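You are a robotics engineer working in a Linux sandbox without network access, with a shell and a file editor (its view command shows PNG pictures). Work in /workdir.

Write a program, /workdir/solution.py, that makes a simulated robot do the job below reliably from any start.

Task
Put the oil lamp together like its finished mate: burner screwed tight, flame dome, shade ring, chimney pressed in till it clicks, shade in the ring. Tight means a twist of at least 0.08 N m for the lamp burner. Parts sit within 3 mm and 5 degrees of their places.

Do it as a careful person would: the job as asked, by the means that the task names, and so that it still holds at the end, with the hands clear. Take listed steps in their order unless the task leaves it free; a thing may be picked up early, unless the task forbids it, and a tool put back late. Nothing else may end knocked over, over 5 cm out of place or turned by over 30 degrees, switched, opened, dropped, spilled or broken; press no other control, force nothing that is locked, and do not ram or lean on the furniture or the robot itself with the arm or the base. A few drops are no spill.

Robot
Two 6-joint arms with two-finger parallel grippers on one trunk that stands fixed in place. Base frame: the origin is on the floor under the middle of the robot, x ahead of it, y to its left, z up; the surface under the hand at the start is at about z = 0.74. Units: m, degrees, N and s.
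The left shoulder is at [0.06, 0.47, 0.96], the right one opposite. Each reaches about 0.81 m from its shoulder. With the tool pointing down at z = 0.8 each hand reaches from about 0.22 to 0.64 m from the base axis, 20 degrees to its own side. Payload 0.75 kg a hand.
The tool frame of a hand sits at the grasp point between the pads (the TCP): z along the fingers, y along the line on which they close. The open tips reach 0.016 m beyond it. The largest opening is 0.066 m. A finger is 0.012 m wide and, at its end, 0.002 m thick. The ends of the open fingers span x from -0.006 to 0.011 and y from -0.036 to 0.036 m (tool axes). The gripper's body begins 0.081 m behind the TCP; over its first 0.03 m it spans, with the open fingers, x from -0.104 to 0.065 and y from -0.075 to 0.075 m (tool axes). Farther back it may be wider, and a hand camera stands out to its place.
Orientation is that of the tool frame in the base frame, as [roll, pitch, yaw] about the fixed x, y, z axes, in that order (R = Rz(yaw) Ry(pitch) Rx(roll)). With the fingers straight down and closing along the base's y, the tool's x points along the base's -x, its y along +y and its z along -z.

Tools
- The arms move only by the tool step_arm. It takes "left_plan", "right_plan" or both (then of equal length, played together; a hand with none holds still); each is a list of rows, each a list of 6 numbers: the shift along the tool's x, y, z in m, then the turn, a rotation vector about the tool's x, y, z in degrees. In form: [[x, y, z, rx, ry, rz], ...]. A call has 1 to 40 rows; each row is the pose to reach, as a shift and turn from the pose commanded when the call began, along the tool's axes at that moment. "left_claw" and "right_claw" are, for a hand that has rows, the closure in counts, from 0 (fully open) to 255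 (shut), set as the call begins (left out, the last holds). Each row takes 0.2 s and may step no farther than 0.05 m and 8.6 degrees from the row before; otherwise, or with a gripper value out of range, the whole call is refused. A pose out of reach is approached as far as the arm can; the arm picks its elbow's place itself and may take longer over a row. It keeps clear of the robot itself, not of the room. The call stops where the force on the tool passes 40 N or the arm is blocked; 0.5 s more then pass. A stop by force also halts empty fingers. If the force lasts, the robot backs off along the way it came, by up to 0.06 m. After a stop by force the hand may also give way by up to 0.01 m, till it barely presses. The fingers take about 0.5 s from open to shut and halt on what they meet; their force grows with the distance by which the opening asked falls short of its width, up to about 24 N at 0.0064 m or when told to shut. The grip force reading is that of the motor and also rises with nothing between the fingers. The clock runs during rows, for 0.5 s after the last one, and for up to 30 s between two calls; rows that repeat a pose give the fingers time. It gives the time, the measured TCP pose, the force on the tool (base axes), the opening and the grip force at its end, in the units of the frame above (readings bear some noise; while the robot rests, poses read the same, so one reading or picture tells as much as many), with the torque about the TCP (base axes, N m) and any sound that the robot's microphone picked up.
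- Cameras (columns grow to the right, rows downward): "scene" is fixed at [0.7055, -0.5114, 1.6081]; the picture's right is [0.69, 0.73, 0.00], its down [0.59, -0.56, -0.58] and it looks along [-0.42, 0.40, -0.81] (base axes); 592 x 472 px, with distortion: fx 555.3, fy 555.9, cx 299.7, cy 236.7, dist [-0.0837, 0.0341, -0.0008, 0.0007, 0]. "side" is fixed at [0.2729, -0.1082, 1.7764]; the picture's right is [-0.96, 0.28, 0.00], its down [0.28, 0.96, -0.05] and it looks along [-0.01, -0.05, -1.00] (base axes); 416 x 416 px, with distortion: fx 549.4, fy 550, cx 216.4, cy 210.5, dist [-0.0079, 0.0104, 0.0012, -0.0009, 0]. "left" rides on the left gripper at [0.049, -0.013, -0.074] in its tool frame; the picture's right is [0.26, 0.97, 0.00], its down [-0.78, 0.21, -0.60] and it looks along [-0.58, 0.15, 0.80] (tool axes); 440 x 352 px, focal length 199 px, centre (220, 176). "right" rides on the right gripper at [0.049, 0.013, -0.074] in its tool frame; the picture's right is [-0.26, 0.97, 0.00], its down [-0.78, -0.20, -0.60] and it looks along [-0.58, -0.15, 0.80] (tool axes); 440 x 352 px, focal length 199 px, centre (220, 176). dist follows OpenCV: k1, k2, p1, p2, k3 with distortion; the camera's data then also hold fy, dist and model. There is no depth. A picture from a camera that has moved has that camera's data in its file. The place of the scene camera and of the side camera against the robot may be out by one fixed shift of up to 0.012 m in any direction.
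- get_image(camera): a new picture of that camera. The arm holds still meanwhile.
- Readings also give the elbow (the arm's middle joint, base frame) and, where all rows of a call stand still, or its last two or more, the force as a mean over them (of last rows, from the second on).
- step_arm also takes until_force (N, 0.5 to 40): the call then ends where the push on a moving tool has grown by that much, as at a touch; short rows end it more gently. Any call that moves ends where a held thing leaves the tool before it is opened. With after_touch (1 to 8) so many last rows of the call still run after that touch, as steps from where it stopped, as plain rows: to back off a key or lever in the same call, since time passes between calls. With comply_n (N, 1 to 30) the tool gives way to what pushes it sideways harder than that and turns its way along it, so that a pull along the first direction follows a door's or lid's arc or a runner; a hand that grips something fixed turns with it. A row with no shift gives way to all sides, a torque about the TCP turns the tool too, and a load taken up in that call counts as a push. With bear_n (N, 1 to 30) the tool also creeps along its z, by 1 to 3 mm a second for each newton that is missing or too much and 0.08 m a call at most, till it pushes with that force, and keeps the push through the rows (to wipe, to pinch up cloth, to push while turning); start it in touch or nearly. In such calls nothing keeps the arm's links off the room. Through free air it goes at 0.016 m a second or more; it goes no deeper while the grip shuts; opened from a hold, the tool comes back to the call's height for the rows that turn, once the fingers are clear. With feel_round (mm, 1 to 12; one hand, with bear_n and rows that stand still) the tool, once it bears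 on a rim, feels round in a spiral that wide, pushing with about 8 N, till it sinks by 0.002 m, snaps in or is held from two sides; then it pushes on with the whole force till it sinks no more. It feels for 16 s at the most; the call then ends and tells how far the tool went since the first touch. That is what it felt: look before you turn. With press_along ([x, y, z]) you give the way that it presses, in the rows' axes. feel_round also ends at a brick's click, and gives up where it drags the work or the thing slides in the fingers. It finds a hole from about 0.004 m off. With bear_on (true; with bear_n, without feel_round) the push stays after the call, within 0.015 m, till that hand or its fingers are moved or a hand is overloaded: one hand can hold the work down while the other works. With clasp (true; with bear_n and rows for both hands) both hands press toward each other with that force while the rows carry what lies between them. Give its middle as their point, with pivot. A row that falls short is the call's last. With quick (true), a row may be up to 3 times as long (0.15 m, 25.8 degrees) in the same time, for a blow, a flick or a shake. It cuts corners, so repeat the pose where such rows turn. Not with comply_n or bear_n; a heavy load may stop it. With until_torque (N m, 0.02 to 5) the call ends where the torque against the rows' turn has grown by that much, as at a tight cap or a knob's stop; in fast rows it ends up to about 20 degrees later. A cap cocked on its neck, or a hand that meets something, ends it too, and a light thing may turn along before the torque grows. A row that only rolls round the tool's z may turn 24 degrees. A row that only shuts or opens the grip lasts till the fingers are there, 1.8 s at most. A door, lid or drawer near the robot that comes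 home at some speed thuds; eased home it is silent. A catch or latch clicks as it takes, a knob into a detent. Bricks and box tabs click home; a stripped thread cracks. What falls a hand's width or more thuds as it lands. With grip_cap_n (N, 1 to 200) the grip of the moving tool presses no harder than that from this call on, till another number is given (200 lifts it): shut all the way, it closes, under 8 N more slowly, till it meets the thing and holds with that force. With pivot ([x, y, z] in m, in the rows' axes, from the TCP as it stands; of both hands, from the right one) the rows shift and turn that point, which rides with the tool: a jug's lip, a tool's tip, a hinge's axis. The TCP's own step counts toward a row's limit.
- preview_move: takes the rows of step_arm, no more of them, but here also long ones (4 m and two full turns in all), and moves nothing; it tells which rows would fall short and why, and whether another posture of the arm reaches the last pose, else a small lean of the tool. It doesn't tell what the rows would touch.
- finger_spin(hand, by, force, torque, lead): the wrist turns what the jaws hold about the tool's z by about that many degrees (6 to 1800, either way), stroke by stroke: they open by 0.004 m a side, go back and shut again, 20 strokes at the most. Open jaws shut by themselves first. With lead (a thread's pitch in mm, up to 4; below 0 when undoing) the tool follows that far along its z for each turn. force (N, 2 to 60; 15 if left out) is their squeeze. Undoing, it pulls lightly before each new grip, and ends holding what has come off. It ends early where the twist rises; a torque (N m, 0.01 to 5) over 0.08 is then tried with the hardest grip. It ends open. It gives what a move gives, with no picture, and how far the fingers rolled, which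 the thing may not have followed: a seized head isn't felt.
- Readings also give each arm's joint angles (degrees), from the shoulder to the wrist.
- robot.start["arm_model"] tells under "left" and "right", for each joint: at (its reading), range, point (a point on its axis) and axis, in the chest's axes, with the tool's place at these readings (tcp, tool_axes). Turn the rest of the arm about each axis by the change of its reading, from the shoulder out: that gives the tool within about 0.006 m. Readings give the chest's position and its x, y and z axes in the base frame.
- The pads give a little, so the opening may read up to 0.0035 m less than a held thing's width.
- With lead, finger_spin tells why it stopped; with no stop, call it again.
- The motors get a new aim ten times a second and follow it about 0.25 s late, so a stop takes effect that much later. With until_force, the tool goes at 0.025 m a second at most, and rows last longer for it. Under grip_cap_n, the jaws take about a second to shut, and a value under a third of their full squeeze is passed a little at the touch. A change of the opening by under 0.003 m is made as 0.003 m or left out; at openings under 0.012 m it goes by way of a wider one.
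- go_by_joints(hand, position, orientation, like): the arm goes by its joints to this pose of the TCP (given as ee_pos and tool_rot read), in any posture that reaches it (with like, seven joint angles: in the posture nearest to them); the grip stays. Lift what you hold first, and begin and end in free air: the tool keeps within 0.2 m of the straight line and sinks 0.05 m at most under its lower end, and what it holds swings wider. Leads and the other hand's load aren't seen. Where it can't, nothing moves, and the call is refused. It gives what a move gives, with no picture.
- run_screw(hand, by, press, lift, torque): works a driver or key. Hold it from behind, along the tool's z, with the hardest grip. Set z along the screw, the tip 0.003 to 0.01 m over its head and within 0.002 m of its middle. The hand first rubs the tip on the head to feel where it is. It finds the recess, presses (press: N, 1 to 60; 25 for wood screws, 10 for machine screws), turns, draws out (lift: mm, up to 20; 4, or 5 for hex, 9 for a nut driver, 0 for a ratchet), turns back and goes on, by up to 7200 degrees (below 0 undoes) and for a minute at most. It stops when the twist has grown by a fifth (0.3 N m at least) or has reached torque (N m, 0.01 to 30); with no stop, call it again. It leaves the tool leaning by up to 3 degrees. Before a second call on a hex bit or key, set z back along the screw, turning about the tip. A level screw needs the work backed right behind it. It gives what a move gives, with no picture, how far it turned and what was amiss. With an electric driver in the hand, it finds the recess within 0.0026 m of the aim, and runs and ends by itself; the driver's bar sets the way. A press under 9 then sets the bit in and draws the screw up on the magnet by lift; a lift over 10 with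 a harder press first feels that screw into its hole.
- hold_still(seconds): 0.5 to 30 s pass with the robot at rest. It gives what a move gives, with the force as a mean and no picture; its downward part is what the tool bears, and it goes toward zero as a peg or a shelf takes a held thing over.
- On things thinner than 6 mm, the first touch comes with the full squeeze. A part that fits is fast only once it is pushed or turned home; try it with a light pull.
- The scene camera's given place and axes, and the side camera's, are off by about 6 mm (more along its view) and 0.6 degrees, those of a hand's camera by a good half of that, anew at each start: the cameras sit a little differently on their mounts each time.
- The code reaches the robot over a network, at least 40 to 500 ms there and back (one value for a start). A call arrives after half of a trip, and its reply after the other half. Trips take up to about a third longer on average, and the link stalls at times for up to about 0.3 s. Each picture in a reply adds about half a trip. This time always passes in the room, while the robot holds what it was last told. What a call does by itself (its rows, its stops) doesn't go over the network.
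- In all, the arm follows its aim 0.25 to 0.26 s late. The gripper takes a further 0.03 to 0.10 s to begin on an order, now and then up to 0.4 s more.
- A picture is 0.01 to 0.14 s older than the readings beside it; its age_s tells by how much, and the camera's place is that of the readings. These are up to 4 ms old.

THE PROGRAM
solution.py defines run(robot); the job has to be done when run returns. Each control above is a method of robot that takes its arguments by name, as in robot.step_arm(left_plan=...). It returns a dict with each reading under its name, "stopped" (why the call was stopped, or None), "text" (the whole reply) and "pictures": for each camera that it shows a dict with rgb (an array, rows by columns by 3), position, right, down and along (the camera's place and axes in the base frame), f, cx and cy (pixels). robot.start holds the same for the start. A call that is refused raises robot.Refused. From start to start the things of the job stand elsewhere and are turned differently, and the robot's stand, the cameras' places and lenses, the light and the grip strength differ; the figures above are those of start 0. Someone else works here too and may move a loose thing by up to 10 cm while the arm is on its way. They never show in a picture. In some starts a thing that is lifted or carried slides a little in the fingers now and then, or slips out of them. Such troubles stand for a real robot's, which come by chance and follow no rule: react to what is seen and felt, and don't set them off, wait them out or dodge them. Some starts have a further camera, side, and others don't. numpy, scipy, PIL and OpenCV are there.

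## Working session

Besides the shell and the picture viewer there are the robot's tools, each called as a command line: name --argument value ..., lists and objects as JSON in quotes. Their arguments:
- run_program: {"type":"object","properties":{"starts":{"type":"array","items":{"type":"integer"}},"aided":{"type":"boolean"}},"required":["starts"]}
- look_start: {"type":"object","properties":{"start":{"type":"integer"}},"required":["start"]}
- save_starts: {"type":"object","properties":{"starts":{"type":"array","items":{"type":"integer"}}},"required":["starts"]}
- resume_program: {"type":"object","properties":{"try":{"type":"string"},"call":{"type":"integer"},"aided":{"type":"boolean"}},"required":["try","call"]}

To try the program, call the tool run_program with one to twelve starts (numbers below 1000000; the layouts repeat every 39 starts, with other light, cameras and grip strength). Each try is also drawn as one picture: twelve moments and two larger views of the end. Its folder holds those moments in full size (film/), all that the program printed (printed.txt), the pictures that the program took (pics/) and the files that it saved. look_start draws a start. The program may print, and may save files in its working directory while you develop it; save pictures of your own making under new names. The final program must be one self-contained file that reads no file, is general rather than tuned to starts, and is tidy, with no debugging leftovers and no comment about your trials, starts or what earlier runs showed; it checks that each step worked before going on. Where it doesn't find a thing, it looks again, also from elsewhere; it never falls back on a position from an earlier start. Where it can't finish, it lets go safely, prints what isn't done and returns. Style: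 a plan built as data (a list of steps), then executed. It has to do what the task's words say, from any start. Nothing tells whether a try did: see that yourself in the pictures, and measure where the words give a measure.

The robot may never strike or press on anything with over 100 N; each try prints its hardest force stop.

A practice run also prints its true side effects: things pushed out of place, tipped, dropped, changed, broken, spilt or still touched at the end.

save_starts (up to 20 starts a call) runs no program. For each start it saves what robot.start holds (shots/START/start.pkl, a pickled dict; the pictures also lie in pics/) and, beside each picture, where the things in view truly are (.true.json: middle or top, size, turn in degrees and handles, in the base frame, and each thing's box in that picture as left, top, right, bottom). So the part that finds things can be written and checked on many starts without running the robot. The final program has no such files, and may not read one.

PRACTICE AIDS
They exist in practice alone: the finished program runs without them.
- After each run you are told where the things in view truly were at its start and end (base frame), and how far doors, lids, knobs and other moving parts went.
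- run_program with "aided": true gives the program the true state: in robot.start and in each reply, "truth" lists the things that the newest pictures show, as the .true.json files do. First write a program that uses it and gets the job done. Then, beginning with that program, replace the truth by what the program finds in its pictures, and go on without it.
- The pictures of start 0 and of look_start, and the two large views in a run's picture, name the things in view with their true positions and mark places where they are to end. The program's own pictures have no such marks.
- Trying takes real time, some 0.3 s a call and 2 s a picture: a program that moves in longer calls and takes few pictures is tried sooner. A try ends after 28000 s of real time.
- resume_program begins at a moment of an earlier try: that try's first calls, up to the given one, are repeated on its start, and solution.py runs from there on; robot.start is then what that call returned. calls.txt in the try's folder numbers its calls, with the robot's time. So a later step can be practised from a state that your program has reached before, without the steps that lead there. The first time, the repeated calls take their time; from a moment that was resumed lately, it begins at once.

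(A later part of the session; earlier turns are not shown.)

```bash
cd /workdir; cat src/s1_base.py src/s2_vision.py
```

```text
"""Puts an oil lamp together: burner, flame dome, shade ring, chimney and shade.

The parts are solids of revolution whose outlines are fitted in the pictures. One Kalman filter
holds their poses together with the errors of the arms and cameras, so that every picture also
calibrates the robot. PLAN, at the end of the file, lists the steps; run() works through it.
Lengths are in m and angles in degrees, but for twists (rad) and the drawn profiles (mm).
"""
import copy
import itertools
from contextlib import suppress
from dataclasses import dataclass, replace

import cv2
import numpy as np
from scipy.spatial.transform import Rotation

TABLE = 0.74
HANDS = ('left', 'right')
X, Y, Z = np.eye(3)
norm = np.linalg.norm


# ---------------------------------------------------------------- geometry

def unit(v):
    return v / np.maximum(norm(v, axis=-1, keepdims=True), 1e-12)


def ramp(x, low, high):
    return np.clip((x - low) / (high - low), 0, 1)


def spin(axis, degrees):
    return cv2.Rodrigues(axis * np.radians(degrees))[0]


def angle(a, b):
    return np.degrees(np.arccos(np.clip(unit(a) @ unit(b), -1, 1)))


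def pose(place=(0, 0, 0), axes=None):
    frame = np.eye(4)
    frame[:3, 3] = place
    if axes is not None:
        frame[:3, :3] = axes
    return frame


def inverse(frame):
    return pose(-frame[:3, 3] @ frame[:3, :3], frame[:3, :3].T)


def carry(frame, points):
    return np.asarray(points) @ frame[:3, :3].T + frame[:3, 3]


def shifted(frame, by):
    return pose(frame[:3, 3] + by, frame[:3, :3])


def nudged(frame, twist):
    """The frame shifted by twist[:3] and turned about its own origin by twist[3:]."""
    return pose(frame[:3, 3] + twist[:3], cv2.Rodrigues(twist[3:])[0] @ frame[:3, :3])


def change(a, b):
    """The twist that nudges frame a onto frame b."""
    turn = Rotation.from_matrix(b[:3, :3] @ a[:3, :3].T).as_rotvec()
    return np.concatenate([b[:3, 3] - a[:3, 3], turn])


def spread(mm, degrees):
    """The covariance of a twist with these standard deviations."""
    sigma = np.concatenate([np.ones(3) * mm / 1000, np.ones(3) * np.radians(degrees)])
    return np.diag(sigma ** 2)


# ---------------------------------------------------------------- the arms' build

SHOULDER = {'left': np.array([0.06, 0.47, 0.96]), 'right': np.array([0.06, -0.47, 0.96])}
MIRROR = {'left': -1, 'right': 1}
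UPPER_ARM, FOREARM, WRIST_TO_TCP = np.array([0.05955, 0, 0.3]), 0.3, 0.1997
JOINT_LOW = np.array([-40, -95, 16, -165, -100, -168])
JOINT_HIGH = np.array([125, 68.5, 172, 165, 121, 168])
ROBOT_FRONT, ROBOT_TOP = 0.175, 0.845
OPEN = 0.066
FINGERTIP = np.array([0.004, 0, 0.016])
# Cuts through a finger: z, least x, most x, outer face (mm from the pad).
FINGER = np.array([[16, -0.8, 8.8, 2.7], [-20, -13.4, 16.3, 17.5], [-45, -20, 23, 29],
                   [-75, -20, 23, 28]]) / 1000


def chain(hand, q):
    """The elbow, the wrist and the tool's frame at joint angles q."""
    side = MIRROR[hand]
    axes = spin(Z, side * q[0]) @ spin(Y, q[1])
    elbow = SHOULDER[hand] + axes @ UPPER_ARM
    axes = axes @ spin(Y, q[2] - 90)
    wrist = elbow + axes[:, 0] * FOREARM
    axes = axes @ spin(X, side * q[3]) @ spin(Y, q[4]) @ spin(X, side * q[5]) @ spin(Y, 90)
    return elbow, wrist, pose(wrist + axes[:, 2] * WRIST_TO_TCP, axes)


def forward(hand, q):
    return chain(hand, q)[2]


def outreach(hand, q):
    """How far out from the shoulder the hand's weight hangs."""
    _, wrist, tool = chain(hand, q)
    return norm(((wrist + tool[:3, 3]) / 2 - SHOULDER[hand])[:2])


def postures(hand, tool):
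    """The joint angles, for both ways of the wrist, that put the tool at this frame."""
    side, upper = MIRROR[hand], norm(UPPER_ARM)
    wrist = tool[:3, 3] - tool[:3, 2] * WRIST_TO_TCP - SHOULDER[hand]
    far = norm(wrist)
    if not 0.05 < far < upper + FOREARM:
        return []
    swing, rise, crook, lean, bend = np.degrees([
        np.arctan2(wrist[1], wrist[0]), np.arcsin(wrist[2] / far),
        np.arctan2(UPPER_ARM[0], UPPER_ARM[2]),
        np.arccos((upper ** 2 + far ** 2 - FOREARM ** 2) / (2 * upper * far)),
        np.arccos((upper ** 2 + FOREARM ** 2 - far ** 2) / (2 * upper * FOREARM))])
    q2, q3 = 90 - rise - lean - crook, 180 - bend + crook
    m = (spin(Z, swing) @ spin(Y, q2 + q3 - 90)).T @ tool[:3, :3] @ spin(Y, -90)
    found = []
    for way in (1, -1):
        q4, q5, q6 = np.degrees([np.arctan2(way * m[1, 0], -way * m[2, 0]),
                                 way * np.arccos(np.clip(m[0, 0], -1, 1)),
                                 np.arctan2(way * m[0, 1], way * m[0, 2])])
        found.append(np.array([side * swing, q2, q3, side * q4, q5, side * q6]))
    return found


def posture_near(hand, tool, near):
    found = [near + (q - near + 180) % 360 - 180 for q in postures(hand, tool)]
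    return min(found, key=lambda q: norm(q - near), default=None)


def leeway(q, bend=0):
    """How many degrees a posture keeps from the joints' ends, a straight wrist and the elbow's least bend."""
    return min((q - JOINT_LOW).min(), (JOINT_HIGH - q).min(), abs(q[4]) - 14, q[2] - bend)


def box_points(x, y, z, step=0.016):
    ticks = [np.linspace(a, b, int((b - a) / step) + 2) for a, b in (x, y, z)]
    points = np.stack(np.meshgrid(*ticks), -1).reshape(-1, 3)
    return points[((points == points.min(0)) | (points == points.max(0))).any(1)]


GRIPPER_BOXES = [((-0.03, 0.035), (-0.075, 0.075), (-0.125, -0.078)),
                 ((0.03, 0.085), (-0.036, 0.036), (-0.125, -0.06)),
                 ((-0.104, -0.03), (-0.03, 0.03), (-0.135, -0.085)),
                 ((-0.036, 0.036), (-0.036, 0.036), (-0.235, -0.125))]
GRIPPER = np.vstack([box_points(*box) for box in GRIPPER_BOXES])


def finger_cuts(gap, heights):
    """The corners of both fingers at these heights along the tool: [finger, cut, corner, xyz]."""
    low, high, outer = (np.interp(-heights, -FINGER[:, 0], FINGER[:, k]) for k in (1, 2, 3))
    corners = np.stack([np.stack([x, gap / 2 + y * outer, heights], -1)
                        for x in (low, high) for y in (0, 1)], 1)
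    return np.stack([corners, corners * [1, -1, 1]])


# ---------------------------------------------------------------- shapes

class Shape:
    """A solid of revolution, drawn as closed loops of (radius, height) in mm, anticlockwise."""
    CELL = 0.0001

    def __init__(self, colour, *loops):
        loops = [np.array(loop) / 1000 for loop in loops]
        self.colour = colour
        self.start = np.vstack(loops)
        self.run = np.vstack([np.roll(loop, -1, 0) - loop for loop in loops])
        before = np.vstack([loop - np.roll(loop, 1, 0) for loop in loops])
        self.normal, self.normal_before = (unit(d[:, ::-1] * [1, -1]) for d in (self.run, before))
        self.radius, self.height = self.start.max(0)
        self.middle = Z * self.height / 2
        self.size = np.hypot(self.radius, self.height / 2)
        solid = np.zeros((int(self.height / self.CELL) + 6, int(self.radius / self.CELL) + 5), np.uint8)
        for loop in loops:
            cv2.fillPoly(solid, [np.round(loop / self.CELL + [0, 2]).astype(np.int32)], 1)
        self.solid = cv2.erode(solid, np.ones((3, 3), np.uint8)) > 0
        heights = np.linspace(0, self.height, int(self.height / 0.003) + 2)
        rows = solid[np.round(heights / self.CELL + 2).astype(int)]
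        self.skin = np.column_stack([(rows * np.arange(rows.shape[1])).max(1) * self.CELL, heights])

    def points(self):
        """Points spread over the outside."""
        turn = np.radians(np.arange(0, 360, 30))
        r, z = self.skin[np.linspace(0, len(self.skin) - 1, 7).astype(int)].T[..., None]
        return np.stack([r * np.cos(turn), r * np.sin(turn), z + 0 * turn], -1).reshape(-1, 3)

    def distance(self, points):
        """How far points keep from the outside; below zero within it."""
        r = np.hypot(points[:, 0], points[:, 1])[:, None] - self.skin[:, 0]
        z = np.maximum(abs(points[:, 2:] - self.skin[:, 1]) - 0.0015, 0)
        return np.where(z > 0, np.hypot(np.maximum(r, 0), z), r).min(1)

    def blocks(self, starts, ways, length):
        """Which of these rays pass through the solid within their length."""
        nearest = ((self.middle - starts) * ways).sum(1)
        half = np.sqrt(np.maximum(self.size ** 2 + nearest ** 2 - ((self.middle - starts) ** 2).sum(1), 0))
        first, last = np.maximum(nearest - half, 0.0002), np.minimum(nearest + half, length)
        blocked = last > first
        t = first[blocked, None] + (last - first)[blocked, None] * np.linspace(0, 1, 90) ** 1.5
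        at = starts[blocked, None] + ways[blocked, None] * t[..., None]
        row = np.clip(at[..., 2] / self.CELL + 2.5, 0, self.solid.shape[0] - 1).astype(int)
        column = np.minimum(np.hypot(at[..., 0], at[..., 1]) / self.CELL + 0.5, self.solid.shape[1] - 1)
        blocked[blocked] = self.solid[row, column.astype(int)].any(1)
        return blocked

    def edges(self, eye, step):
        """Edge points that can be seen from the eye, with their tangents and outward ways."""
        off, facing = np.hypot(eye[0], eye[1]), np.arctan2(eye[1], eye[0])
        r, z = self.start.T
        a, b = self.normal_before, self.normal

        count = np.where(r > 0, 2 * np.pi * r / step + 6, 0).astype(int)
        i = np.repeat(np.arange(len(r)), count)
        turn = 2 * np.pi * (np.arange(len(i)) - (np.cumsum(count) - count)[i] + i % 2 / 2) / count[i]
        front_a, front_b = (n[i, 0] * (off * np.cos(turn) - r[i]) + n[i, 1] * (eye[2] - z[i]) > 0
                            for n in (a, b))
        convex, sharp = a[:, 0] * b[:, 1] > a[:, 1] * b[:, 0], (a * b).sum(1) < 0.6
        keep = (front_a != front_b) & convex[i] | front_a & front_b & sharp[i]
        i, turn = i[keep], turn[keep]
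        circles = np.column_stack([turn, self.start[i], np.tile([0, 1, 0], (len(i), 1)), unit(a + b)[i]])

        grazing = (b[:, 0] * r - b[:, 1] * (eye[2] - z)) / np.maximum(b[:, 0] * off, 1e-9)
        count = np.where((b[:, 0] > 1e-6) & (abs(grazing) < 1), norm(self.run, axis=1) / step + 0.8, 0)
        count = count.astype(int)
        i = np.repeat(np.arange(len(r)), count)
        along = (np.arange(len(i)) - (np.cumsum(count) - count)[i] + 0.5) / count[i]
        sides = [np.column_stack([way * np.arccos(grazing[i]), self.start[i] + self.run[i] * along[:, None],
                                  np.insert(unit(self.run)[i], 1, 0, axis=1), b[i]]) for way in (1, -1)]

        rows = np.vstack([circles] + sides)
        cos, sin = np.cos(rows[:, 0] + facing), np.sin(rows[:, 0] + facing)
        points, tangents, outward = (
            np.column_stack([out * cos - side * sin, out * sin + side * cos, up])
            for out, side, up in ((rows[:, 1], 0, rows[:, 2]), rows[:, 3:6].T, (rows[:, 6], 0, rows[:, 7])))
        seen = ~self.blocks(points + outward * 0.0001, unit(eye - points), np.inf)
        return points[seen], tangents[seen], outward[seen]


SHAPES = {
    'font': Shape('blue', [(0, 0), (39.8, 0), (39.8, 4.4), (26.2, 9), (16.4, 15.4), (13, 22.6), (12.7, 27.9),
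                           (13.9, 33.7), (22.9, 40.6), (34, 46.9), (39.4, 52.1), (41.1, 61), (39.9, 67.9),
                           (32.3, 75.2), (24.1, 82.6), (15.3, 85.8), (14.3, 95.9), (11, 96), (10.8, 87),
                           (0, 87)]),
    'burner': Shape('brass', [(0, 0), (10.9, 0), (10.8, 6), (13.7, 6), (19.9, 11.5), (20, 15.4), (24, 15.6),
                              (24, 16.3), (20.5, 16.3), (20.5, 24.4), (6.1, 24.4), (6, 38), (4.7, 40), (0, 40)]),
    'dome': Shape('brass', [(11.1, 0), (12.4, 0), (12.4, 18.4), (11.2, 22.4), (7, 27), (6, 27), (10, 22),
                            (11.1, 18)]),
    'ring': Shape('brass', [(40.9, 0), (49.3, 0), (49.9, 8.8), (48.5, 9), (47.4, 1.7), (40.9, 1.2)],
                  [(21, 0), (25.1, 0), (25.2, 7), (21, 7.2)]),
    'chimney': Shape('glass', [(14.7, 0), (16.25, 0), (16.2, 16.4), (21.55, 33.8), (21.6, 47.3), (14.1, 75),
                               (13.05, 108), (11.5, 108), (12.6, 75), (20, 47), (20, 34), (14.7, 16.5)]),
    'shade': Shape('pink', [(42.9, 0), (46.2, 0), (45.9, 8.1), (49.2, 12), (49.8, 18.3), (47.7, 28.5),
                            (44.1, 38.2), (36.7, 48), (30.5, 55.6), (25.3, 58.7), (24.8, 69.1), (21.6, 69.1),
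                            (21.5, 58.5), (33, 48), (44, 25)]),
}
COLLAR = 0.086


# ---------------------------------------------------------------- pictures

def sample(image, uv):
    uv = uv.astype(np.float32)
    return cv2.remap(image, uv[..., 0], uv[..., 1], cv2.INTER_LINEAR, borderMode=cv2.BORDER_CONSTANT)


def disc(radius):
    return cv2.getStructuringElement(cv2.MORPH_ELLIPSE, (2 * radius + 1, 2 * radius + 1))


@dataclass
class Outline:
    """A shape's edge points in the room and in a picture; rim marks those against the background."""
    points: np.ndarray
    uv: np.ndarray
    normal: np.ndarray
    rim: np.ndarray
    share: float


@dataclass
class Fit:
    """A fitted frame, what the picture says of a twist from it, and how well it agrees."""
    frame: np.ndarray
    information: np.ndarray = None
    pull: np.ndarray = None
    quality: float = 0.0
    share: float = 0.0


class View:
    """One picture with its lens, its place and the parts of it that the robot leaves free."""

    def __init__(self, camera, picture, frame):
        self.camera, self.frame = camera, frame
        self.image = picture['rgb'].astype(np.float32)
        self.focal = np.array([picture['f'], picture.get('fy', picture['f'])])
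        self.centre = np.array([picture['cx'], picture['cy']]) - 0.5
        self.bend = np.array(picture.get('dist', np.zeros(5)), float)
        self.free = np.ones(self.image.shape[:2], np.float32)
        self.colours = {}

    def lens(self, local):
        depth = np.maximum(local[..., 2], 0.004)
        x, y = local[..., 0] / depth, local[..., 1] / depth
        if self.bend.any():
            k1, k2, p1, p2, k3 = self.bend
            r = np.minimum(x * x + y * y, 1)
            gain = 1 + r * (k1 + r * (k2 + r * k3))
            x, y = (x * gain + 2 * p1 * x * y + p2 * (r + 2 * x * x),
                    y * gain + 2 * p2 * x * y + p1 * (r + 2 * y * y))
        return np.stack([x, y], -1) * self.focal + self.centre

    def project(self, points):
        return self.lens(carry(inverse(self.frame), points))

    def depth(self, points):
        return (points - self.frame[:3, 3]) @ self.frame[:3, 2]

    def scale(self, points):
        """Pixels to the metre at these points."""
        return self.focal[0] / np.maximum(self.depth(points), 0.02)

    def shows(self, points):
        return (sample(self.free, self.project(points)[None])[0] > 0.99) & (self.depth(points) > 0.02)

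    def cover(self, solids, margin):
        """Takes convex solids, each given by its corners, out of the free part."""
        mask = np.zeros(self.free.shape, np.uint8)
        for corners in solids:
            if self.depth(corners).max() > 0.01:
                uv = np.clip(self.project(corners), -4000, 4000)
                cv2.fillConvexPoly(mask, cv2.convexHull(np.round(uv).astype(np.int32)), 1)
        self.free[cv2.dilate(mask, disc(margin)) > 0] = 0

    def sort_colours(self, grey):
        """Maps how much each pixel looks like each material; returns the table's tint and lightness."""
        logs = np.log(cv2.GaussianBlur(self.image, (0, 0), 0.8) + 4)
        tint = np.dstack([logs[..., 0] - logs[..., 1], logs[..., 1] - logs[..., 2], logs.mean(2)])
        spots = table_grid(0.015, (0.22, 0.68), (-0.5, 0.2))
        spots = spots[self.shows(spots)]
        if len(spots) > 250 or grey is None:
            seen = sample(tint, self.project(spots)[None])[0] if len(spots) > 50 else tint.reshape(-1, 3)
            plain = (abs(seen[:, 0]) < 0.15) & (abs(seen[:, 1] - 0.06) < 0.17)
            grey = np.median(seen[plain] if plain.any() else seen, 0)
        red, yellow, light = np.moveaxis(tint - grey.astype(np.float32), -1, 0)
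        soft = cv2.GaussianBlur(red, (0, 0), 1.0)
        self.colours = {
            'blue': ramp(-red - yellow, 0.14, 0.38),
            'brass': ramp(yellow, 0.2, 0.55) * ramp(red, 0.55, 0.42) * ramp(red, -0.05, 0.05),
            'pink': ramp(red, 0.07, 0.17) * ramp(yellow, 0.22, 0.14) * ramp(light, -1.0, -0.6),
            'glass': ramp(-soft, 0.012, 0.055) * ramp(-red - yellow, 0.25, 0.12) * ramp(light, -0.55, -0.25)
            * ramp(-soft, 0.24, 0.16),
            'table': ramp(np.hypot(red, yellow), 0.1, 0.04),
            'pale': ramp(np.hypot(red, yellow), 0.55, 0.35) * ramp(light, -0.6, -0.2)}
        return grey

    def outline(self, shape, frame, screens=(), spacing=3.0):
        """The shape's edges that neither the robot nor one of the screens (shape, frame) hides."""
        eye = self.frame[:3, 3]
        local_eye = carry(inverse(frame), eye)
        step = max(spacing * norm(local_eye - shape.middle) / self.focal[0], shape.size / 25)
        local, tangents, outward = shape.edges(local_eye, step)
        beside = local + unit(np.cross(tangents, local - local_eye)) * np.sign(
            (np.cross(tangents, local - local_eye) * outward).sum(1))[:, None] * shape.size * 0.04
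        rim = ~shape.blocks(np.tile(local_eye, (len(local), 1)), unit(beside - local_eye), np.inf)
        if shape.colour == 'blue':
            rim &= local[:, 2] < COLLAR
        points = carry(frame, local)
        keep = self.shows(points) if len(points) else np.zeros(0, bool)
        for screen, at in screens:
            starts, goal = carry(inverse(at), points[keep]), carry(inverse(at), eye)
            keep[keep] = ~screen.blocks(starts, unit(goal - starts), norm(goal - starts, axis=1))
        uv = self.project(points[keep])
        along = unit(self.project(carry(frame, local + tangents * 1e-4)[keep]) - uv)
        normal = along[:, ::-1] * [1, -1]
        normal *= np.sign(((self.project(carry(frame, beside)[keep]) - uv) * normal).sum(1))[:, None]
        return Outline(points[keep], uv, normal, rim[keep], rim[keep].sum() / max(rim.sum(), 1))

    def seek(self, uv, normal, reach, image=None):
        """The offset and strength of the edge near each point: any edge, or a fall in the given image."""
        t = np.arange(-reach - 1, reach + 1.01, 0.5)
        line = uv[:, None] + normal[:, None] * t[:, None]
        across = (normal[:, ::-1] * [-1, 1])[:, None]
        values = sum(sample(self.image if image is None else image, line + across * k) for k in (-1, 0, 1)) / 3
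        slope = values[:, :-2] - values[:, 2:]
        if image is None:
            light = slope.mean(-1)
            slope = np.sqrt(light ** 2 + 4 * ((slope - light[..., None]) ** 2).sum(-1))
        slope = np.maximum(slope, 0) * (sample(self.free, line)[:, 1:-1] > 0.99)
        before, here, after, t = slope[:, :-2], slope[:, 1:-1], slope[:, 2:], t[2:-2]
        peaks = here * ((here >= before) & (here > after) & (before > 0) & (after > 0))
        at = np.arange(len(uv)), (peaks * np.exp(-0.6 * (t / reach) ** 2)).argmax(1)
        curve = np.minimum(before[at] - 2 * here[at] + after[at], -1e-6)
        return t[at[1]] + 0.5 * np.clip(0.5 * (before[at] - after[at]) / curve, -1, 1), peaks[at]

    def slopes(self, points, normal, origin):
        """How far each edge point moves along its normal for a twist about the origin."""
        uv = self.project(points)
        push = np.column_stack([((self.project(points + axis * 1e-5) - uv) * normal).sum(1) / 1e-5
                                for axis in np.eye(3)])
        return np.hstack([push, np.cross(points - origin, push)])

    def match(self, shape, frame, reach, screens=()):
        """Slides the outline over its colour's map; returns the best score and its shift in pixels."""
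        line = self.outline(shape, frame, screens, 4.0)
        if line.rim.sum() < 10:
            return 0.0, np.zeros(2)
        pick = np.flatnonzero(line.rim)[::max(1, line.rim.sum() // 70)]
        size = shape.size * self.scale(carry(frame, shape.middle))
        depth = max(1.5, size * 0.04) if shape is SHAPES['ring'] else max(2.3, size * 0.08)
        ticks = np.linspace(-reach, reach, 2 * int(min(reach / depth * 1.2, 22)) + 3)
        shifts = np.stack(np.meshgrid(ticks, ticks), -1).reshape(-1, 2)
        inside, outside = (line.uv[pick] + way * depth * line.normal[pick] + shifts[:, None] for way in (-1, 1))
        free = sample(self.free, inside) * sample(self.free, outside)
        colour = self.colours[shape.colour]
        score = ((sample(colour, inside) - sample(colour, outside)) * free).sum(1)
        score /= np.maximum(free.sum(1), len(pick) * min(0.55 / line.share, 1.6))
        best = (score - 0.03 * (norm(shifts, axis=1) / reach) ** 2).argmax()
        return score[best], shifts[best]

    def fit(self, shape, frame, expected, prior, screens=(), reaches=(3, 2, 1.5)):
        """Pulls the shape onto the picture's edges, from frame on, under a prior about expected."""
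        stiffness = np.linalg.inv(prior)
        for reach in reaches:
            line = self.outline(shape, frame, screens)
            if line.rim.sum() < 10:
                return Fit(frame)
            by_colour = reach > 3
            offset, strength = self.seek(line.uv, line.normal, reach,
                                         self.colours[shape.colour] if by_colour else None)
            weight = ramp(strength, 0.04, 0.15) * line.rim if by_colour else ramp(strength, 2, 8)
            weight = weight * np.where(line.rim, 1, 0.5) * 8 / reach ** 2
            offset += 0 if by_colour else 0.15 * line.rim
            slopes = self.slopes(line.points, line.normal, frame[:3, 3])
            twist, back = np.zeros(6), change(frame, expected)
            for width, power in ((0.6, 1), (0.4, 1), (0.35, 2), (0.35, 2), (0.35, 2)):
                trust = weight / (1 + ((offset - slopes @ twist) / (reach * width)) ** 2) ** power
                information = slopes.T @ (slopes * trust[:, None])
                twist = np.linalg.solve(information + stiffness, slopes.T @ (trust * offset) + stiffness @ back)
            frame = nudged(frame, twist)
        miss = offset - slopes @ twist
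        on_edge = (ramp(abs(miss), 1.2, 0.7) * ramp(strength, 1.5, 4))[line.rim].mean()
        inset = max(1.5, (0.075 if shape.colour == 'glass' else 0.03) * shape.size * self.scale(frame[:3, 3]))
        inside, outside = ((line.uv + way * inset * line.normal)[None, line.rim] for way in (-1, 1))
        coloured = sample(self.colours[shape.colour], inside)
        if shape.colour == 'glass':
            pale = self.colours['pale']
            coloured = np.maximum(coloured, sample(pale, inside) - sample(pale, outside))
        return Fit(frame, information, slopes.T @ (trust * miss), on_edge * ramp(coloured.mean(), 0.1, 0.45),
                   line.share)


def table_grid(step, x=(0.14, 0.84), y=(-0.66, 0.44)):
    return np.stack(np.meshgrid(np.arange(*x, step), np.arange(*y, step), [TABLE]), -1).reshape(-1, 3)
```

```bash
cd /workdir; cat src/s3_world.py
```

```text
# ---------------------------------------------------------------- what is known of the room

SEAT = {'burner': 0.0895, 'dome': 0.1141, 'ring': 0.1082, 'chimney': 0.1141, 'shade': 0.1095}
# The leans of its axis at which a thing can rest on the table, and further ones after it has toppled.
RESTS = {'font': [0], 'burner': [0], 'dome': [0], 'ring': [0], 'shade': [0], 'chimney': [97.5, 0], 'mate': [0]}
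TOPPLED = {'burner': [50, 115, 180], 'dome': [90, 180]}
# The ring's spokes and the stem of the burner's wheel: how many, from and to what radius, at what height,
# and how far the prongs that may hide them stand above the part's shape.
RODS = {'ring': (3, 0.029, 0.038, 0.002, 0), 'burner': (1, 0.028, 0.034, 0.011, 0.016)}
# How far behind the fingertips the pads pinch the parts that may swivel between them.
SWIVELS = {'burner': 0.008, 'dome': 0.003, 'ring': 0.003, 'chimney': 0.008}
MATE_PARTS = {'mate shade': 'shade', 'mate chimney': 'chimney'}
JOINT_DOUBT = np.array([1.3, 0.5, 0.5, 2.5, 1.2, 2.5])
JOINT_DRIFT = np.array([0.3, 0.15, 0.15, 0.25, 0.2, 0.25])
ON_TABLE = spread([25, 25, 0.15], [0.1, 0.1, 20])
PROPPED = spread([0, 0, 1.5], [5, 5, 0])
NUDGE = spread([5, 5, 0], [0, 0, 5])
ON_SEAT = spread([0.25, 0.25, 0.4], 0.3)


def camera_mount(hand):
    side = MIRROR[hand]
    axes = np.array([[-0.2559 * side, 0.9667, 0], [-0.7758, -0.2054 * side, -0.5966],
                     [-0.5768, -0.1527 * side, 0.8025]]).T
    return pose([0.0488, 0.013 * side, -0.0739], Rotation.from_matrix(axes).as_matrix())


MOUNT = {hand: camera_mount(hand) for hand in HANDS}


def resting(shape, lean, spot, heading=0.0):
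    """The frame of a shape that touches the table with its middle above the spot."""
    axes = spin(Z, heading) @ spin(Y, lean)
    middle, depth = axes @ shape.middle, (shape.start @ -axes[2, ::2]).max()
    return pose([spot[0] - middle[0], spot[1] - middle[1], TABLE + depth], axes)


def heading_of(way):
    return np.degrees(np.arctan2(way[1], way[0]))


@dataclass
class Body:
    """A thing, placed in its parent's frame: the table's (None), a hand's or another thing's."""
    shape: Shape
    parent: str
    base: np.ndarray


class World:
    """The Kalman filter over the things' poses and the errors of the arms and the cameras."""

    def __init__(self):
        doubts = {camera: spread(7, 0.6) for camera in ('scene', 'side')}
        for hand in HANDS:
            doubts[hand, 'joints'] = np.diag(np.radians(JOINT_DOUBT) ** 2)
            doubts[hand, 'drift'] = np.diag(np.radians(JOINT_DRIFT) ** 2)
            doubts[hand, 'mount'] = spread(3.2, 0.3)
        doubts.update({name: spread(1, 1) for name in [*RESTS, *MATE_PARTS]})
        self.slot = {key: slice(6 * i, 6 * i + 6) for i, key in enumerate(doubts)}
        self.state, self.doubt = np.zeros(6 * len(doubts)), np.zeros((6 * len(doubts),) * 2)
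        for key, block in doubts.items():
            self.reset(key, block)
        self.bodies, self.lost, self.fixed, self.grey = {}, set(), {}, {}
        self.joints, self.gap, self.drift_at = {}, {}, {}
        self.finger_fits, self.stood = dict.fromkeys(HANDS, 0), []
        self.upset, self.studied = set(), set()

    def reset(self, key, block):
        slot = self.slot[key]
        self.state[slot], self.doubt[slot], self.doubt[:, slot] = 0, 0, 0
        self.doubt[slot, slot] = block

    def loosen(self, key, block):
        self.doubt[self.slot[key], self.slot[key]] += block

    def put(self, name, parent, base, doubt):
        self.bodies[name] = Body(SHAPES[MATE_PARTS.get(name, name.replace('mate', 'font'))], parent, base)
        self.reset(name, doubt)
        self.lost.discard(name)

    def lose(self, name):
        """Notes that a thing has gone from its place, and may have toppled if it is of that kind."""
        self.lost.add(name)
        self.upset |= {name} & set(TOPPLED)

    def rests(self, name):
        return RESTS[name] + (TOPPLED[name] if name in self.upset else [])

    def rested(self, name, frame):
        """The frame, as near to this one as can be, in which a thing rests on the table."""
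        shape = SHAPES[name.replace('mate', 'font')]
        lean = min(self.rests(name), key=lambda lean: abs(lean - angle(frame[:3, 2], Z)))
        heading = heading_of(frame[:3, 2] if lean % 180 else frame[:3, 0])
        return resting(shape, lean, carry(frame, shape.middle), heading)

    def lay(self, name, frame, doubt):
        """Enters a thing as resting on the table; a toppled burner may be propped up by its wheel."""
        frame = self.rested(name, frame)
        self.put(name, None, frame, doubt + PROPPED * (name == 'burner' and frame[2, 2] < 0.9))

    def mount(self, name):
        """Enters a held part as left on the lamp, which may have been drawn along under it."""
        part, font = self.within(name, 'font'), self.bodies['font']
        aside = part[:3, 3] * [1, 1, 0]
        self.bodies['font'] = replace(font, base=shifted(font.base, font.base[:3, :3] @ aside))
        self.loosen('font', NUDGE / 2)
        self.put(name, 'font', shifted(part, -aside), spread(2, 2.5))

    def seat(self, name):
        """Enters a part as centred on its seat, from where it helps to place the lamp."""
        self.put(name, 'font', pose(Z * SEAT[name]), ON_SEAT)
        self.loosen('font', NUDGE / 25)

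    def inland(self, spot):
        """How far a spot lies within the rectangle of table on which things have been seen standing."""
        return min(*(spot[:2] - np.min(self.stood, 0)), *(np.max(self.stood, 0) - spot[:2]))

    def map_table(self, view):
        """Widens that rectangle to the front and the right, as far as a view shows even, bare table."""
        spots, eye = table_grid(0.005), view.frame[:3, 3]
        uv = view.project(spots).reshape(len(np.unique(spots[:, 1])), -1, 2)
        over_robot = spots[:, 0] + (eye[0] - spots[:, 0]) * (ROBOT_TOP - TABLE) / (eye[2] - TABLE) < ROBOT_FRONT
        logs, tinted = (cv2.GaussianBlur(sample(image, uv), (0, 0), 0.8)
                        for image in (np.log(view.image + 10), view.colours['table'] * view.free))
        even = (cv2.morphologyEx(logs, cv2.MORPH_GRADIENT, disc(1)).max(2) < 0.08) & (tinted > 0.5)
        even &= ~over_robot.reshape(even.shape)
        depth = cv2.distanceTransform(np.pad(np.uint8(even), 1), cv2.DIST_L2, 5)[1:-1, 1:-1] * 0.005
        patch = cv2.connectedComponents(np.uint8(depth > 0.025))[1].ravel()
        low, high = np.min(self.stood, 0), np.max(self.stood, 0)
        within = ((spots[:, :2] > low) & (spots[:, :2] < high)).all(1)
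        bare = (patch == np.bincount(patch[within & (patch > 0)], minlength=1).argmax()) & (depth.ravel() > 0.055)
        self.stood.append(np.min([low, *spots[bare, :2]], 0))

    def known(self):
        """The things whose place is known."""
        return [name for name, body in self.bodies.items() if not {name, body.parent} & self.lost]

    def supposing(self, font=None, seated=(), gone=()):
        """A copy of the world with the font elsewhere, some parts on the lamp, or some things out of the way."""
        world = copy.copy(self)
        world.bodies, world.lost = dict(self.bodies), self.lost | set(gone)
        world.state, world.doubt = self.state.copy(), self.doubt.copy()
        if font is not None:
            world.put('font', None, font, ON_TABLE)
        for name in seated:
            world.seat(name)
        return world

    def obstacles(self, *but):
        """The things that stand about, but for these and what sits on them: (shape, inverse frame)."""
        return [(self.bodies[name].shape, inverse(self.frame(name))) for name in self.known()
                if not {name, self.bodies[name].parent} & {*but, *HANDS}]

    def tilt(self, name):
        return angle(self.frame(name)[:3, 2], Z)

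    def offsets(self, hand, q, state=None):
        """What must be added to the read joint angles q to get the true ones."""
        state = self.state if state is None else state
        kept = np.exp(-norm(q - self.drift_at.get(hand, q)) / 70)
        return np.degrees(state[self.slot[hand, 'joints']] + kept * state[self.slot[hand, 'drift']])

    def posture(self, hand, state=None):
        return self.joints[hand] + self.offsets(hand, self.joints[hand], state)

    def frame(self, name, state=None):
        """The true frame of a thing or of a hand's tool."""
        state = self.state if state is None else state
        if name in HANDS:
            return forward(name, self.posture(name, state))
        body = self.bodies[name]
        local = nudged(body.base, state[self.slot[name]])
        return self.frame(body.parent, state) @ local if body.parent else local

    def eye(self, camera, state=None):
        state = self.state if state is None else state
        if camera in HANDS:
            return self.frame(camera, state) @ nudged(MOUNT[camera], state[self.slot[camera, 'mount']])
        return nudged(self.fixed[camera], state[self.slot[camera]])

    def middle(self, name):
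        return carry(self.frame(name), self.bodies[name].shape.middle)

    def within(self, name, other):
        return inverse(self.frame(other)) @ self.frame(name)

    def keys(self, name):
        """The slots on which a thing's or a tool's frame depends."""
        if name in HANDS:
            return [(name, 'joints'), (name, 'drift')]
        return [name] + self.keys(self.bodies[name].parent) if name else []

    def sighting(self, camera, name, state, frame=None):
        """A thing's frame, or a given one, in a camera's frame, and its slopes against the state."""
        def local(at):
            return inverse(self.eye(camera, at)) @ (self.frame(name, at) if name else frame)

        keys = self.keys(camera) + [(camera, 'mount')] if camera in HANDS else [camera]
        here, slopes = local(state), np.zeros((6, len(state)))
        for key in set(keys + self.keys(name)):
            for i in range(len(state))[self.slot[key]]:
                moved = state.copy()
                moved[i] += 1e-5
                slopes[:, i] = change(here, local(moved)) / 1e-5
        return here, slopes

    def expectation(self, view, name, frame=None):
        """How unsure it is where a thing, or a given frame, lies against a view (base axes)."""
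        slopes = np.kron(np.eye(2), view.frame[:3, :3]) @ self.sighting(view.camera, name, self.state, frame)[1]
        return slopes @ self.doubt @ slopes.T

    def absorb(self, view, name, fit, floor, gate=np.inf):
        """Updates the filter with a fit, unless it is too much of a surprise."""
        turn = np.kron(np.eye(2), view.frame[:3, :3])
        floor, information = turn.T @ floor @ turn, turn.T @ fit.information @ turn
        damping = np.linalg.inv(np.eye(6) + information @ floor)
        information, pull = damping @ information, damping @ turn.T @ fit.pull
        seen, state = inverse(view.frame) @ fit.frame, self.state
        for _ in range(3):
            here, slopes = self.sighting(view.camera, name, state)
            expected = slopes @ self.doubt @ slopes.T
            mix = np.linalg.inv(np.eye(6) + information @ expected)
            force = mix @ (information @ (change(here, seen) + slopes @ (state - self.state)) + pull)
            state, before = self.state + self.doubt @ slopes.T @ force, state
            if abs(state - before).max() < 0.004:
                break
        self.surprise = force @ (expected + floor) @ force
        if self.surprise > gate:
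            return False
        doubt = self.doubt - self.doubt @ slopes.T @ mix @ information @ slopes @ self.doubt
        self.state, self.doubt = state, (doubt + doubt.T) / 2
        view.frame = self.eye(view.camera)
        return True

    def view(self, camera, picture):
        """Makes a picture ready for use: its place, what the robot hides in it and its colours."""
        for hand in HANDS:
            kept = np.exp(-norm(self.joints[hand] - self.drift_at.get(hand, self.joints[hand])) / 70)
            slot, self.drift_at[hand] = self.slot[hand, 'drift'], self.joints[hand]
            self.state[slot] *= kept
            self.doubt[slot] *= kept
            self.doubt[:, slot] *= kept
            self.loosen((hand, 'drift'), np.diag(np.radians(JOINT_DRIFT) ** 2) * (1 - kept ** 2))
        if camera not in HANDS:
            axes = np.column_stack([picture[key] for key in ('right', 'down', 'along')])
            self.fixed.setdefault(camera, pose(picture['position'], Rotation.from_matrix(axes).as_matrix()))
        view = View(camera, picture, self.eye(camera))
        if camera in HANDS and self.finger_fits[camera] < 2 and self.gap[camera] > OPEN - 0.002:
            self.finger_fits[camera] += self.fit_fingers(view)
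        for hand in HANDS:
            elbow, wrist, tool = chain(hand, self.posture(hand))
            cuts = carry(tool, finger_cuts(self.gap[hand], FINGER[:, 0]))
            solids = [finger[k:k + 2].reshape(-1, 3) for finger in cuts for k in range(len(FINGER) - 1)]
            if hand != camera:
                ball = unit(box_points((-1, 1), (-1, 1), (-1, 1), 1.1)) * 0.04
                solids += [carry(tool, list(itertools.product(*box))) for box in GRIPPER_BOXES]
                solids += [np.vstack([a + ball, b + ball]) for a, b in ((SHOULDER[hand], elbow), (elbow, wrist))]
            view.cover(solids, 3)
        self.grey[camera] = view.sort_colours(self.grey.get(camera))
        return view

    def fit_fingers(self, view):
        """Finds the place of a hand's camera on its mount from the edges of its open fingers."""
        cuts = finger_cuts(OPEN, FINGER[:2, 0])
        cuts[:, 1, 0, 1] += [0.0034, -0.0034]
        points, tangents, inner = [], [], []
        for (tip, back) in cuts:
            for a, b, count in ((tip[0], back[0], 24), (tip[0], tip[2], 4), (tip[3], back[3], 24)):
                points += list(np.linspace(a, b, count + 2)[1:-1])
                tangents += [b - a] * count
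                inner += [0.8 * tip.mean(0) + 0.2 * back.mean(0)] * count
        points, tangents, inner = np.array(points), np.array(tangents), np.array(inner)
        tool = expected = self.frame(view.camera)
        uv = view.project(carry(tool, points))
        normal = unit(view.project(carry(tool, points + tangents * 0.01)) - uv)[:, ::-1] * [1, -1]
        normal *= np.sign(((uv - view.project(carry(tool, inner))) * normal).sum(1))[:, None]
        dark = -np.log(cv2.GaussianBlur(view.image.mean(2), (0, 0), 0.6) + 10)
        shifts = np.array(list(itertools.product(np.linspace(-0.0105, 0.0105, 15), repeat=3)))
        uv = view.project(carry(tool, points) + shifts[:, None])
        score = np.clip(sample(dark, uv - 3 * normal) - sample(dark, uv + 3 * normal), -0.25, 0.25).mean(1)
        tool = shifted(tool, shifts[score.argmax()])
        stiffness = np.linalg.inv(spread(6, 0.3))
        for reach in (6, 4, 3, 2):
            at = carry(tool, points)
            offset, strength = view.seek(view.project(at), normal, reach, dark)
            slopes, twist = view.slopes(at, normal, tool[:3, 3]), np.zeros(6)
            for _ in range(4):
                miss = offset - slopes @ twist
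                trust = ramp(strength, 0.03, 0.12) / (1 + (miss / (0.3 * reach)) ** 2) * 4 / reach ** 2
                information = slopes.T @ (slopes * trust[:, None])
                twist = np.linalg.solve(information + stiffness,
                                        slopes.T @ (trust * offset) + stiffness @ change(tool, expected))
            tool = nudged(tool, twist)
        fit = Fit(tool, information, slopes.T @ (trust * miss), np.mean((abs(miss) < 0.8) & (strength > 0.03)), 1)
        return fit.quality > 0.7 and self.absorb(view, view.camera, fit, spread(0.6, 0.3), 40)

    def screens(self, *but):
        return [(self.bodies[name].shape, self.frame(name)) for name in self.known() if name not in but]

    @staticmethod
    def locate(view, shape, expected, doubt, screens):
        """Fits a shape near where it is expected, by colour first if that is unsure by some pixels."""
        middle = carry(expected, shape.middle)
        uv, scale = view.project(middle), view.scale(middle)
        slopes = view.slopes(np.array([middle, middle]), np.eye(2), expected[:3, 3])
        blur = slopes @ doubt @ slopes.T
        reach, start, reaches = 3 * np.sqrt(np.linalg.eigvalsh(blur)[-1]), expected, (3, 2, 1.5)
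        if reach > 4:
            for reach in (reach, reach / 4) if reach > 25 else (reach,):
                shift = view.match(shape, start, min(reach, 70), screens)[1]
                shift += view.project(carry(start, shape.middle)) - uv
                start = nudged(expected, doubt @ slopes.T @ np.linalg.solve(blur, shift))
            reaches = [r for r in (12, 8, 5, 4) if r <= max(4, 0.2 * shape.size * scale)] + [3, 2, 1.5]
        return view.fit(shape, start, expected, 2 * doubt + spread(0.4, 0.5), screens, reaches)

    def track(self, view, name):
        """Updates the filter from a thing in a view: True if seen, False if missed, None if out of sight."""
        shape, frame, screens = self.bodies[name].shape, self.frame(name), self.screens(name)
        middle = carry(frame, shape.middle)
        if view.depth(middle) < 0.03 or abs(view.project(middle) - view.centre).max() > 380:
            return None
        share = view.outline(shape, frame, screens, 6).share
        if share < 0.15:
            return None
        ray, blur = middle - view.frame[:3, 3], 0.25 / (shape.size * view.scale(middle))
        floor = spread(0.25 + norm(ray), 0.3 + np.degrees(blur) * 2)
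        floor[:3, :3] += np.outer(ray, ray) * blur ** 2
        self.last_fit = fit = self.locate(view, shape, frame, self.expectation(view, name), screens)
        if fit.quality > 0.72 and self.absorb(view, name, fit, floor, 22):
            return True
        if share > 0.4 and self.bodies[name].parent in (None, *HANDS):
            kept = self.bodies[name], self.state.copy(), self.doubt.copy()
            moved = self.refit(view, name, screens)
            if moved.quality > np.clip(fit.quality + 0.08, 0.65, 0.78) and self.absorb(view, name, moved, floor, 22):
                self.last_fit = moved
                return True
            self.bodies[name], self.state, self.doubt = kept
        if fit.quality > 0.5 and self.absorb(view, name, fit, floor, 22):
            return True
        return False if share > 0.45 else None

    def refit(self, view, name, screens):
        """Fits a thing anew that may have been nudged on the table, or have slid or turned in the fingers."""
        shape, hand, frame = self.bodies[name].shape, self.bodies[name].parent, self.frame(name)
        self.loosen(name, spread(3, 6) if hand else NUDGE)
        fit = self.locate(view, shape, frame, self.expectation(view, name), screens)
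        if hand and name in SWIVELS:
            pads = self.frame(hand) @ pose(FINGERTIP - Z * SWIVELS[name])
            options = [(fit.quality + 0.05, fit)]
            for turn in range(-60, 61, 5):
                start = pads @ pose(axes=spin(Y, turn)) @ inverse(pads) @ frame
                turned = self.locate(view, shape, start, spread(1.2, 1.5), screens)
                options.append((turned.quality * (turned.share > 0.3) - abs(turn) / 500, turned))
            fit = max(options, key=lambda option: option[0])[1]
            self.put(name, hand, inverse(self.frame(hand)) @ fit.frame, spread(2, 3))
        return fit

    def observe(self, view, *but):
        """Tracks everything in a view, the largest first, and tells what was seen and what was missed."""
        def rank(name):
            shape = self.bodies[name].shape
            return shape.size * view.scale(self.middle(name)) * (0.3 if shape.colour == 'glass' else 1)

        names = sorted(set(self.known()) - {'mate chimney', *but}, key=rank, reverse=True)
        return {name: self.track(view, name) for name in names}

    def anchor(self, view):
        """Takes in the first view of a hand's camera, starting from the thing with which the most others agree."""
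        most, best = 0, self
        for name in self.known():
            world, own = self.supposing(), copy.copy(view)
            if world.track(own, name):
                votes = sum({True: 1, None: 0, False: -0.3}[found] for found in world.observe(own, name).values())
                if votes > most:
                    most, best = votes, world
        self.state, self.doubt = best.state, best.doubt
        return most > 0

    def suspects(self, view, name):
        """The frames at which a view seems to show a thing resting on the table."""
        shape, rise = (SHAPES['shade'], SEAT['shade']) if name == 'mate' else (SHAPES[name], 0)
        screens, found = self.screens(name), []
        spots = table_grid(0.04)
        middles = spots + Z * (rise + min(shape.height / 2, shape.radius))
        size = shape.size * view.scale(middles)
        total = cv2.integral(view.colours[shape.colour] * view.free)
        half = (0.6 * size + 0.02 * view.scale(middles))[:, None]
        (u0, v0), (u1, v1) = (np.clip(view.project(middles) + way * half, 0, view.free.shape[::-1]).astype(int).T
                              for way in (-1, 1))
        mass = (total[v1, u1] - total[v0, u1] - total[v1, u0] + total[v0, u0]) / size ** 2
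        for spot in spots[(mass > 0.3) & (view.depth(middles) > 0.06)]:
            for lean in self.rests(name):
                for heading in range(0, 360, 24) if lean % 180 else [0]:
                    frame = shifted(resting(shape, lean, spot, heading), Z * rise)
                    middle = carry(frame, shape.middle)
                    score, shift = view.match(shape, frame, 0.024 * view.scale(middle))
                    if score > 0.25:
                        slopes = view.slopes(np.array([middle, middle]), np.eye(2), middle)[:, :2]
                        found.append((score, shifted(frame, [*np.linalg.solve(slopes, shift), 0])))
        suspects, taken = [], []
        for _, frame in sorted(found, key=lambda entry: -entry[0]):
            middle = carry(frame, shape.middle)
            if (len(taken) < 8 and not self.clashes(name, frame)
                    and not any(norm(middle - at) < 0.02 and axis @ frame[:3, 2] > 0.7 for at, axis in taken)):
                taken.append((middle, frame[:3, 2]))
                fit = self.locate(view, shape, frame, spread([4, 4, 0.5], [0.3, 0.3, 8]), screens)
                if fit.quality > 0.2:
                    suspects.append(self.rested(name, fit.frame))
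        return suspects

    def clashes(self, name, frame):
        """Whether a thing at this frame would stand where another one is."""
        points = carry(frame, SHAPES['shade' if name == 'mate' else name].points())
        return any((self.bodies[other].shape.distance(carry(inverse(self.frame(other)), points)) < 0).mean() > 0.2
                   for other in self.known() if other != name)

    def evidence(self, view, name, frame):
        """How strongly a view speaks for (above zero) or against a thing at this frame."""
        pieces = [(SHAPES.get(name), frame, self.screens(name))]
        if name == 'mate':
            top = (SHAPES['shade'], shifted(frame, Z * SEAT['shade']))
            pieces = [(*top, []), (SHAPES['font'], frame, [top])]
        total = 0
        for shape, at, screens in pieces:
            share = view.outline(shape, at, screens, 6).share if view.depth(at[:3, 3]) > 0.04 else 0
            if share > 0.25:
                doubt = spread([6, 6, 1], [0.3, 0.3, 4]) + self.expectation(view, None, at)
                fit = self.locate(view, shape, at, doubt, screens)
                support = view.match(shape, fit.frame, 1, screens)[0] * (0.6 + 0.4 * fit.quality) - 0.3
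                total += support * share * (1 if support > 0 else 3 if name == 'mate' else 1.5)
        return total

    def search(self, name, views):
        """Looks for a thing all over the table in these views and enters it if it is found."""
        options = [(sum(self.evidence(view, name, frame) for view in views), frame)
                   for view in views for frame in self.suspects(view, name)]
        self.options = options
        support, frame = max(options, key=lambda option: option[0], default=(0, None))
        if support < 0.1:
            return False
        self.lay(name, frame, ON_TABLE / 4)
        self.stood.append(self.middle(name)[:2])
        self.studied.discard(name)
        if name == 'mate':
            for part, kind in MATE_PARTS.items():
                self.put(part, name, pose(Z * SEAT[kind]), spread(0.5, 0.3))
        for view in views:
            view.frame = self.eye(view.camera)
            self.track(view, 'mate shade' if name == 'mate' else name)
        return True

    def search_lamp(self, name, views):
        """Looks for a part that has come down on the lamp, straight or askew, and enters it if it is found."""
        shape, font, screens, options = SHAPES[name], self.frame('font'), self.screens(name), []
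        leans = [np.eye(3)] + [spin(spin(Z, turn) @ X, 14) for turn in range(0, 360, 60)]
        for view in [view for view in views if view.shows(carry(font, [Z * SEAT[name]]))]:
            for rise, axes in itertools.product((0.002, 0.009, 0.016), leans):
                start = font @ pose(Z * (SEAT[name] + rise), axes)
                fit = self.locate(view, shape, start, spread(3, 6), screens)
                if fit.share > 0.35 and norm(change(start, fit.frame)[:3]) < 0.012:
                    options.append((fit.quality * ramp(view.match(shape, fit.frame, 1, screens)[0], -0.2, 0.1),
                                    inverse(font) @ fit.frame))
        self.options = options
        quality, frame = max(options, key=lambda option: option[0], default=(0, None))
        if quality < 0.65:
            return False
        self.put(name, 'font', frame, spread(2, 4))
        self.studied.discard(name)
        for view in views:
            self.track(view, name)
        return True

    def find_turn(self, view, name):
        """Turns a part's frame so that its x runs along one of its rods: where one shows, or else is hidden."""
        count, inner, outer, height, prongs = RODS[name]
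        turns, body, frame = np.arange(0, 360, 3), self.bodies[name], self.frame(name)
        points = np.array([spin(Z, turn) @ [r, 0, height] for turn in turns for r in np.linspace(inner, outer, 6)])
        rays, clear = unit(carry(inverse(frame), view.frame[:3, 3]) - points), view.shows(carry(frame, points))
        for rise in (0, prongs / 2, prongs):
            clear &= ~body.shape.blocks(points - Z * rise, rays, np.inf)
        brass = sample(view.colours['brass'], view.project(carry(frame, points))[None])[0]
        brass = np.where(clear, brass, 0.15).reshape(count, -1, 6).mean((0, 2))
        self.spoke_score = score = sum(np.roll(brass, k) * 0.5 ** abs(k) for k in range(-15, 16)) / 3
        self.bodies[name] = replace(body, base=body.base @ pose(axes=spin(Z, turns[score.argmax()])))
```

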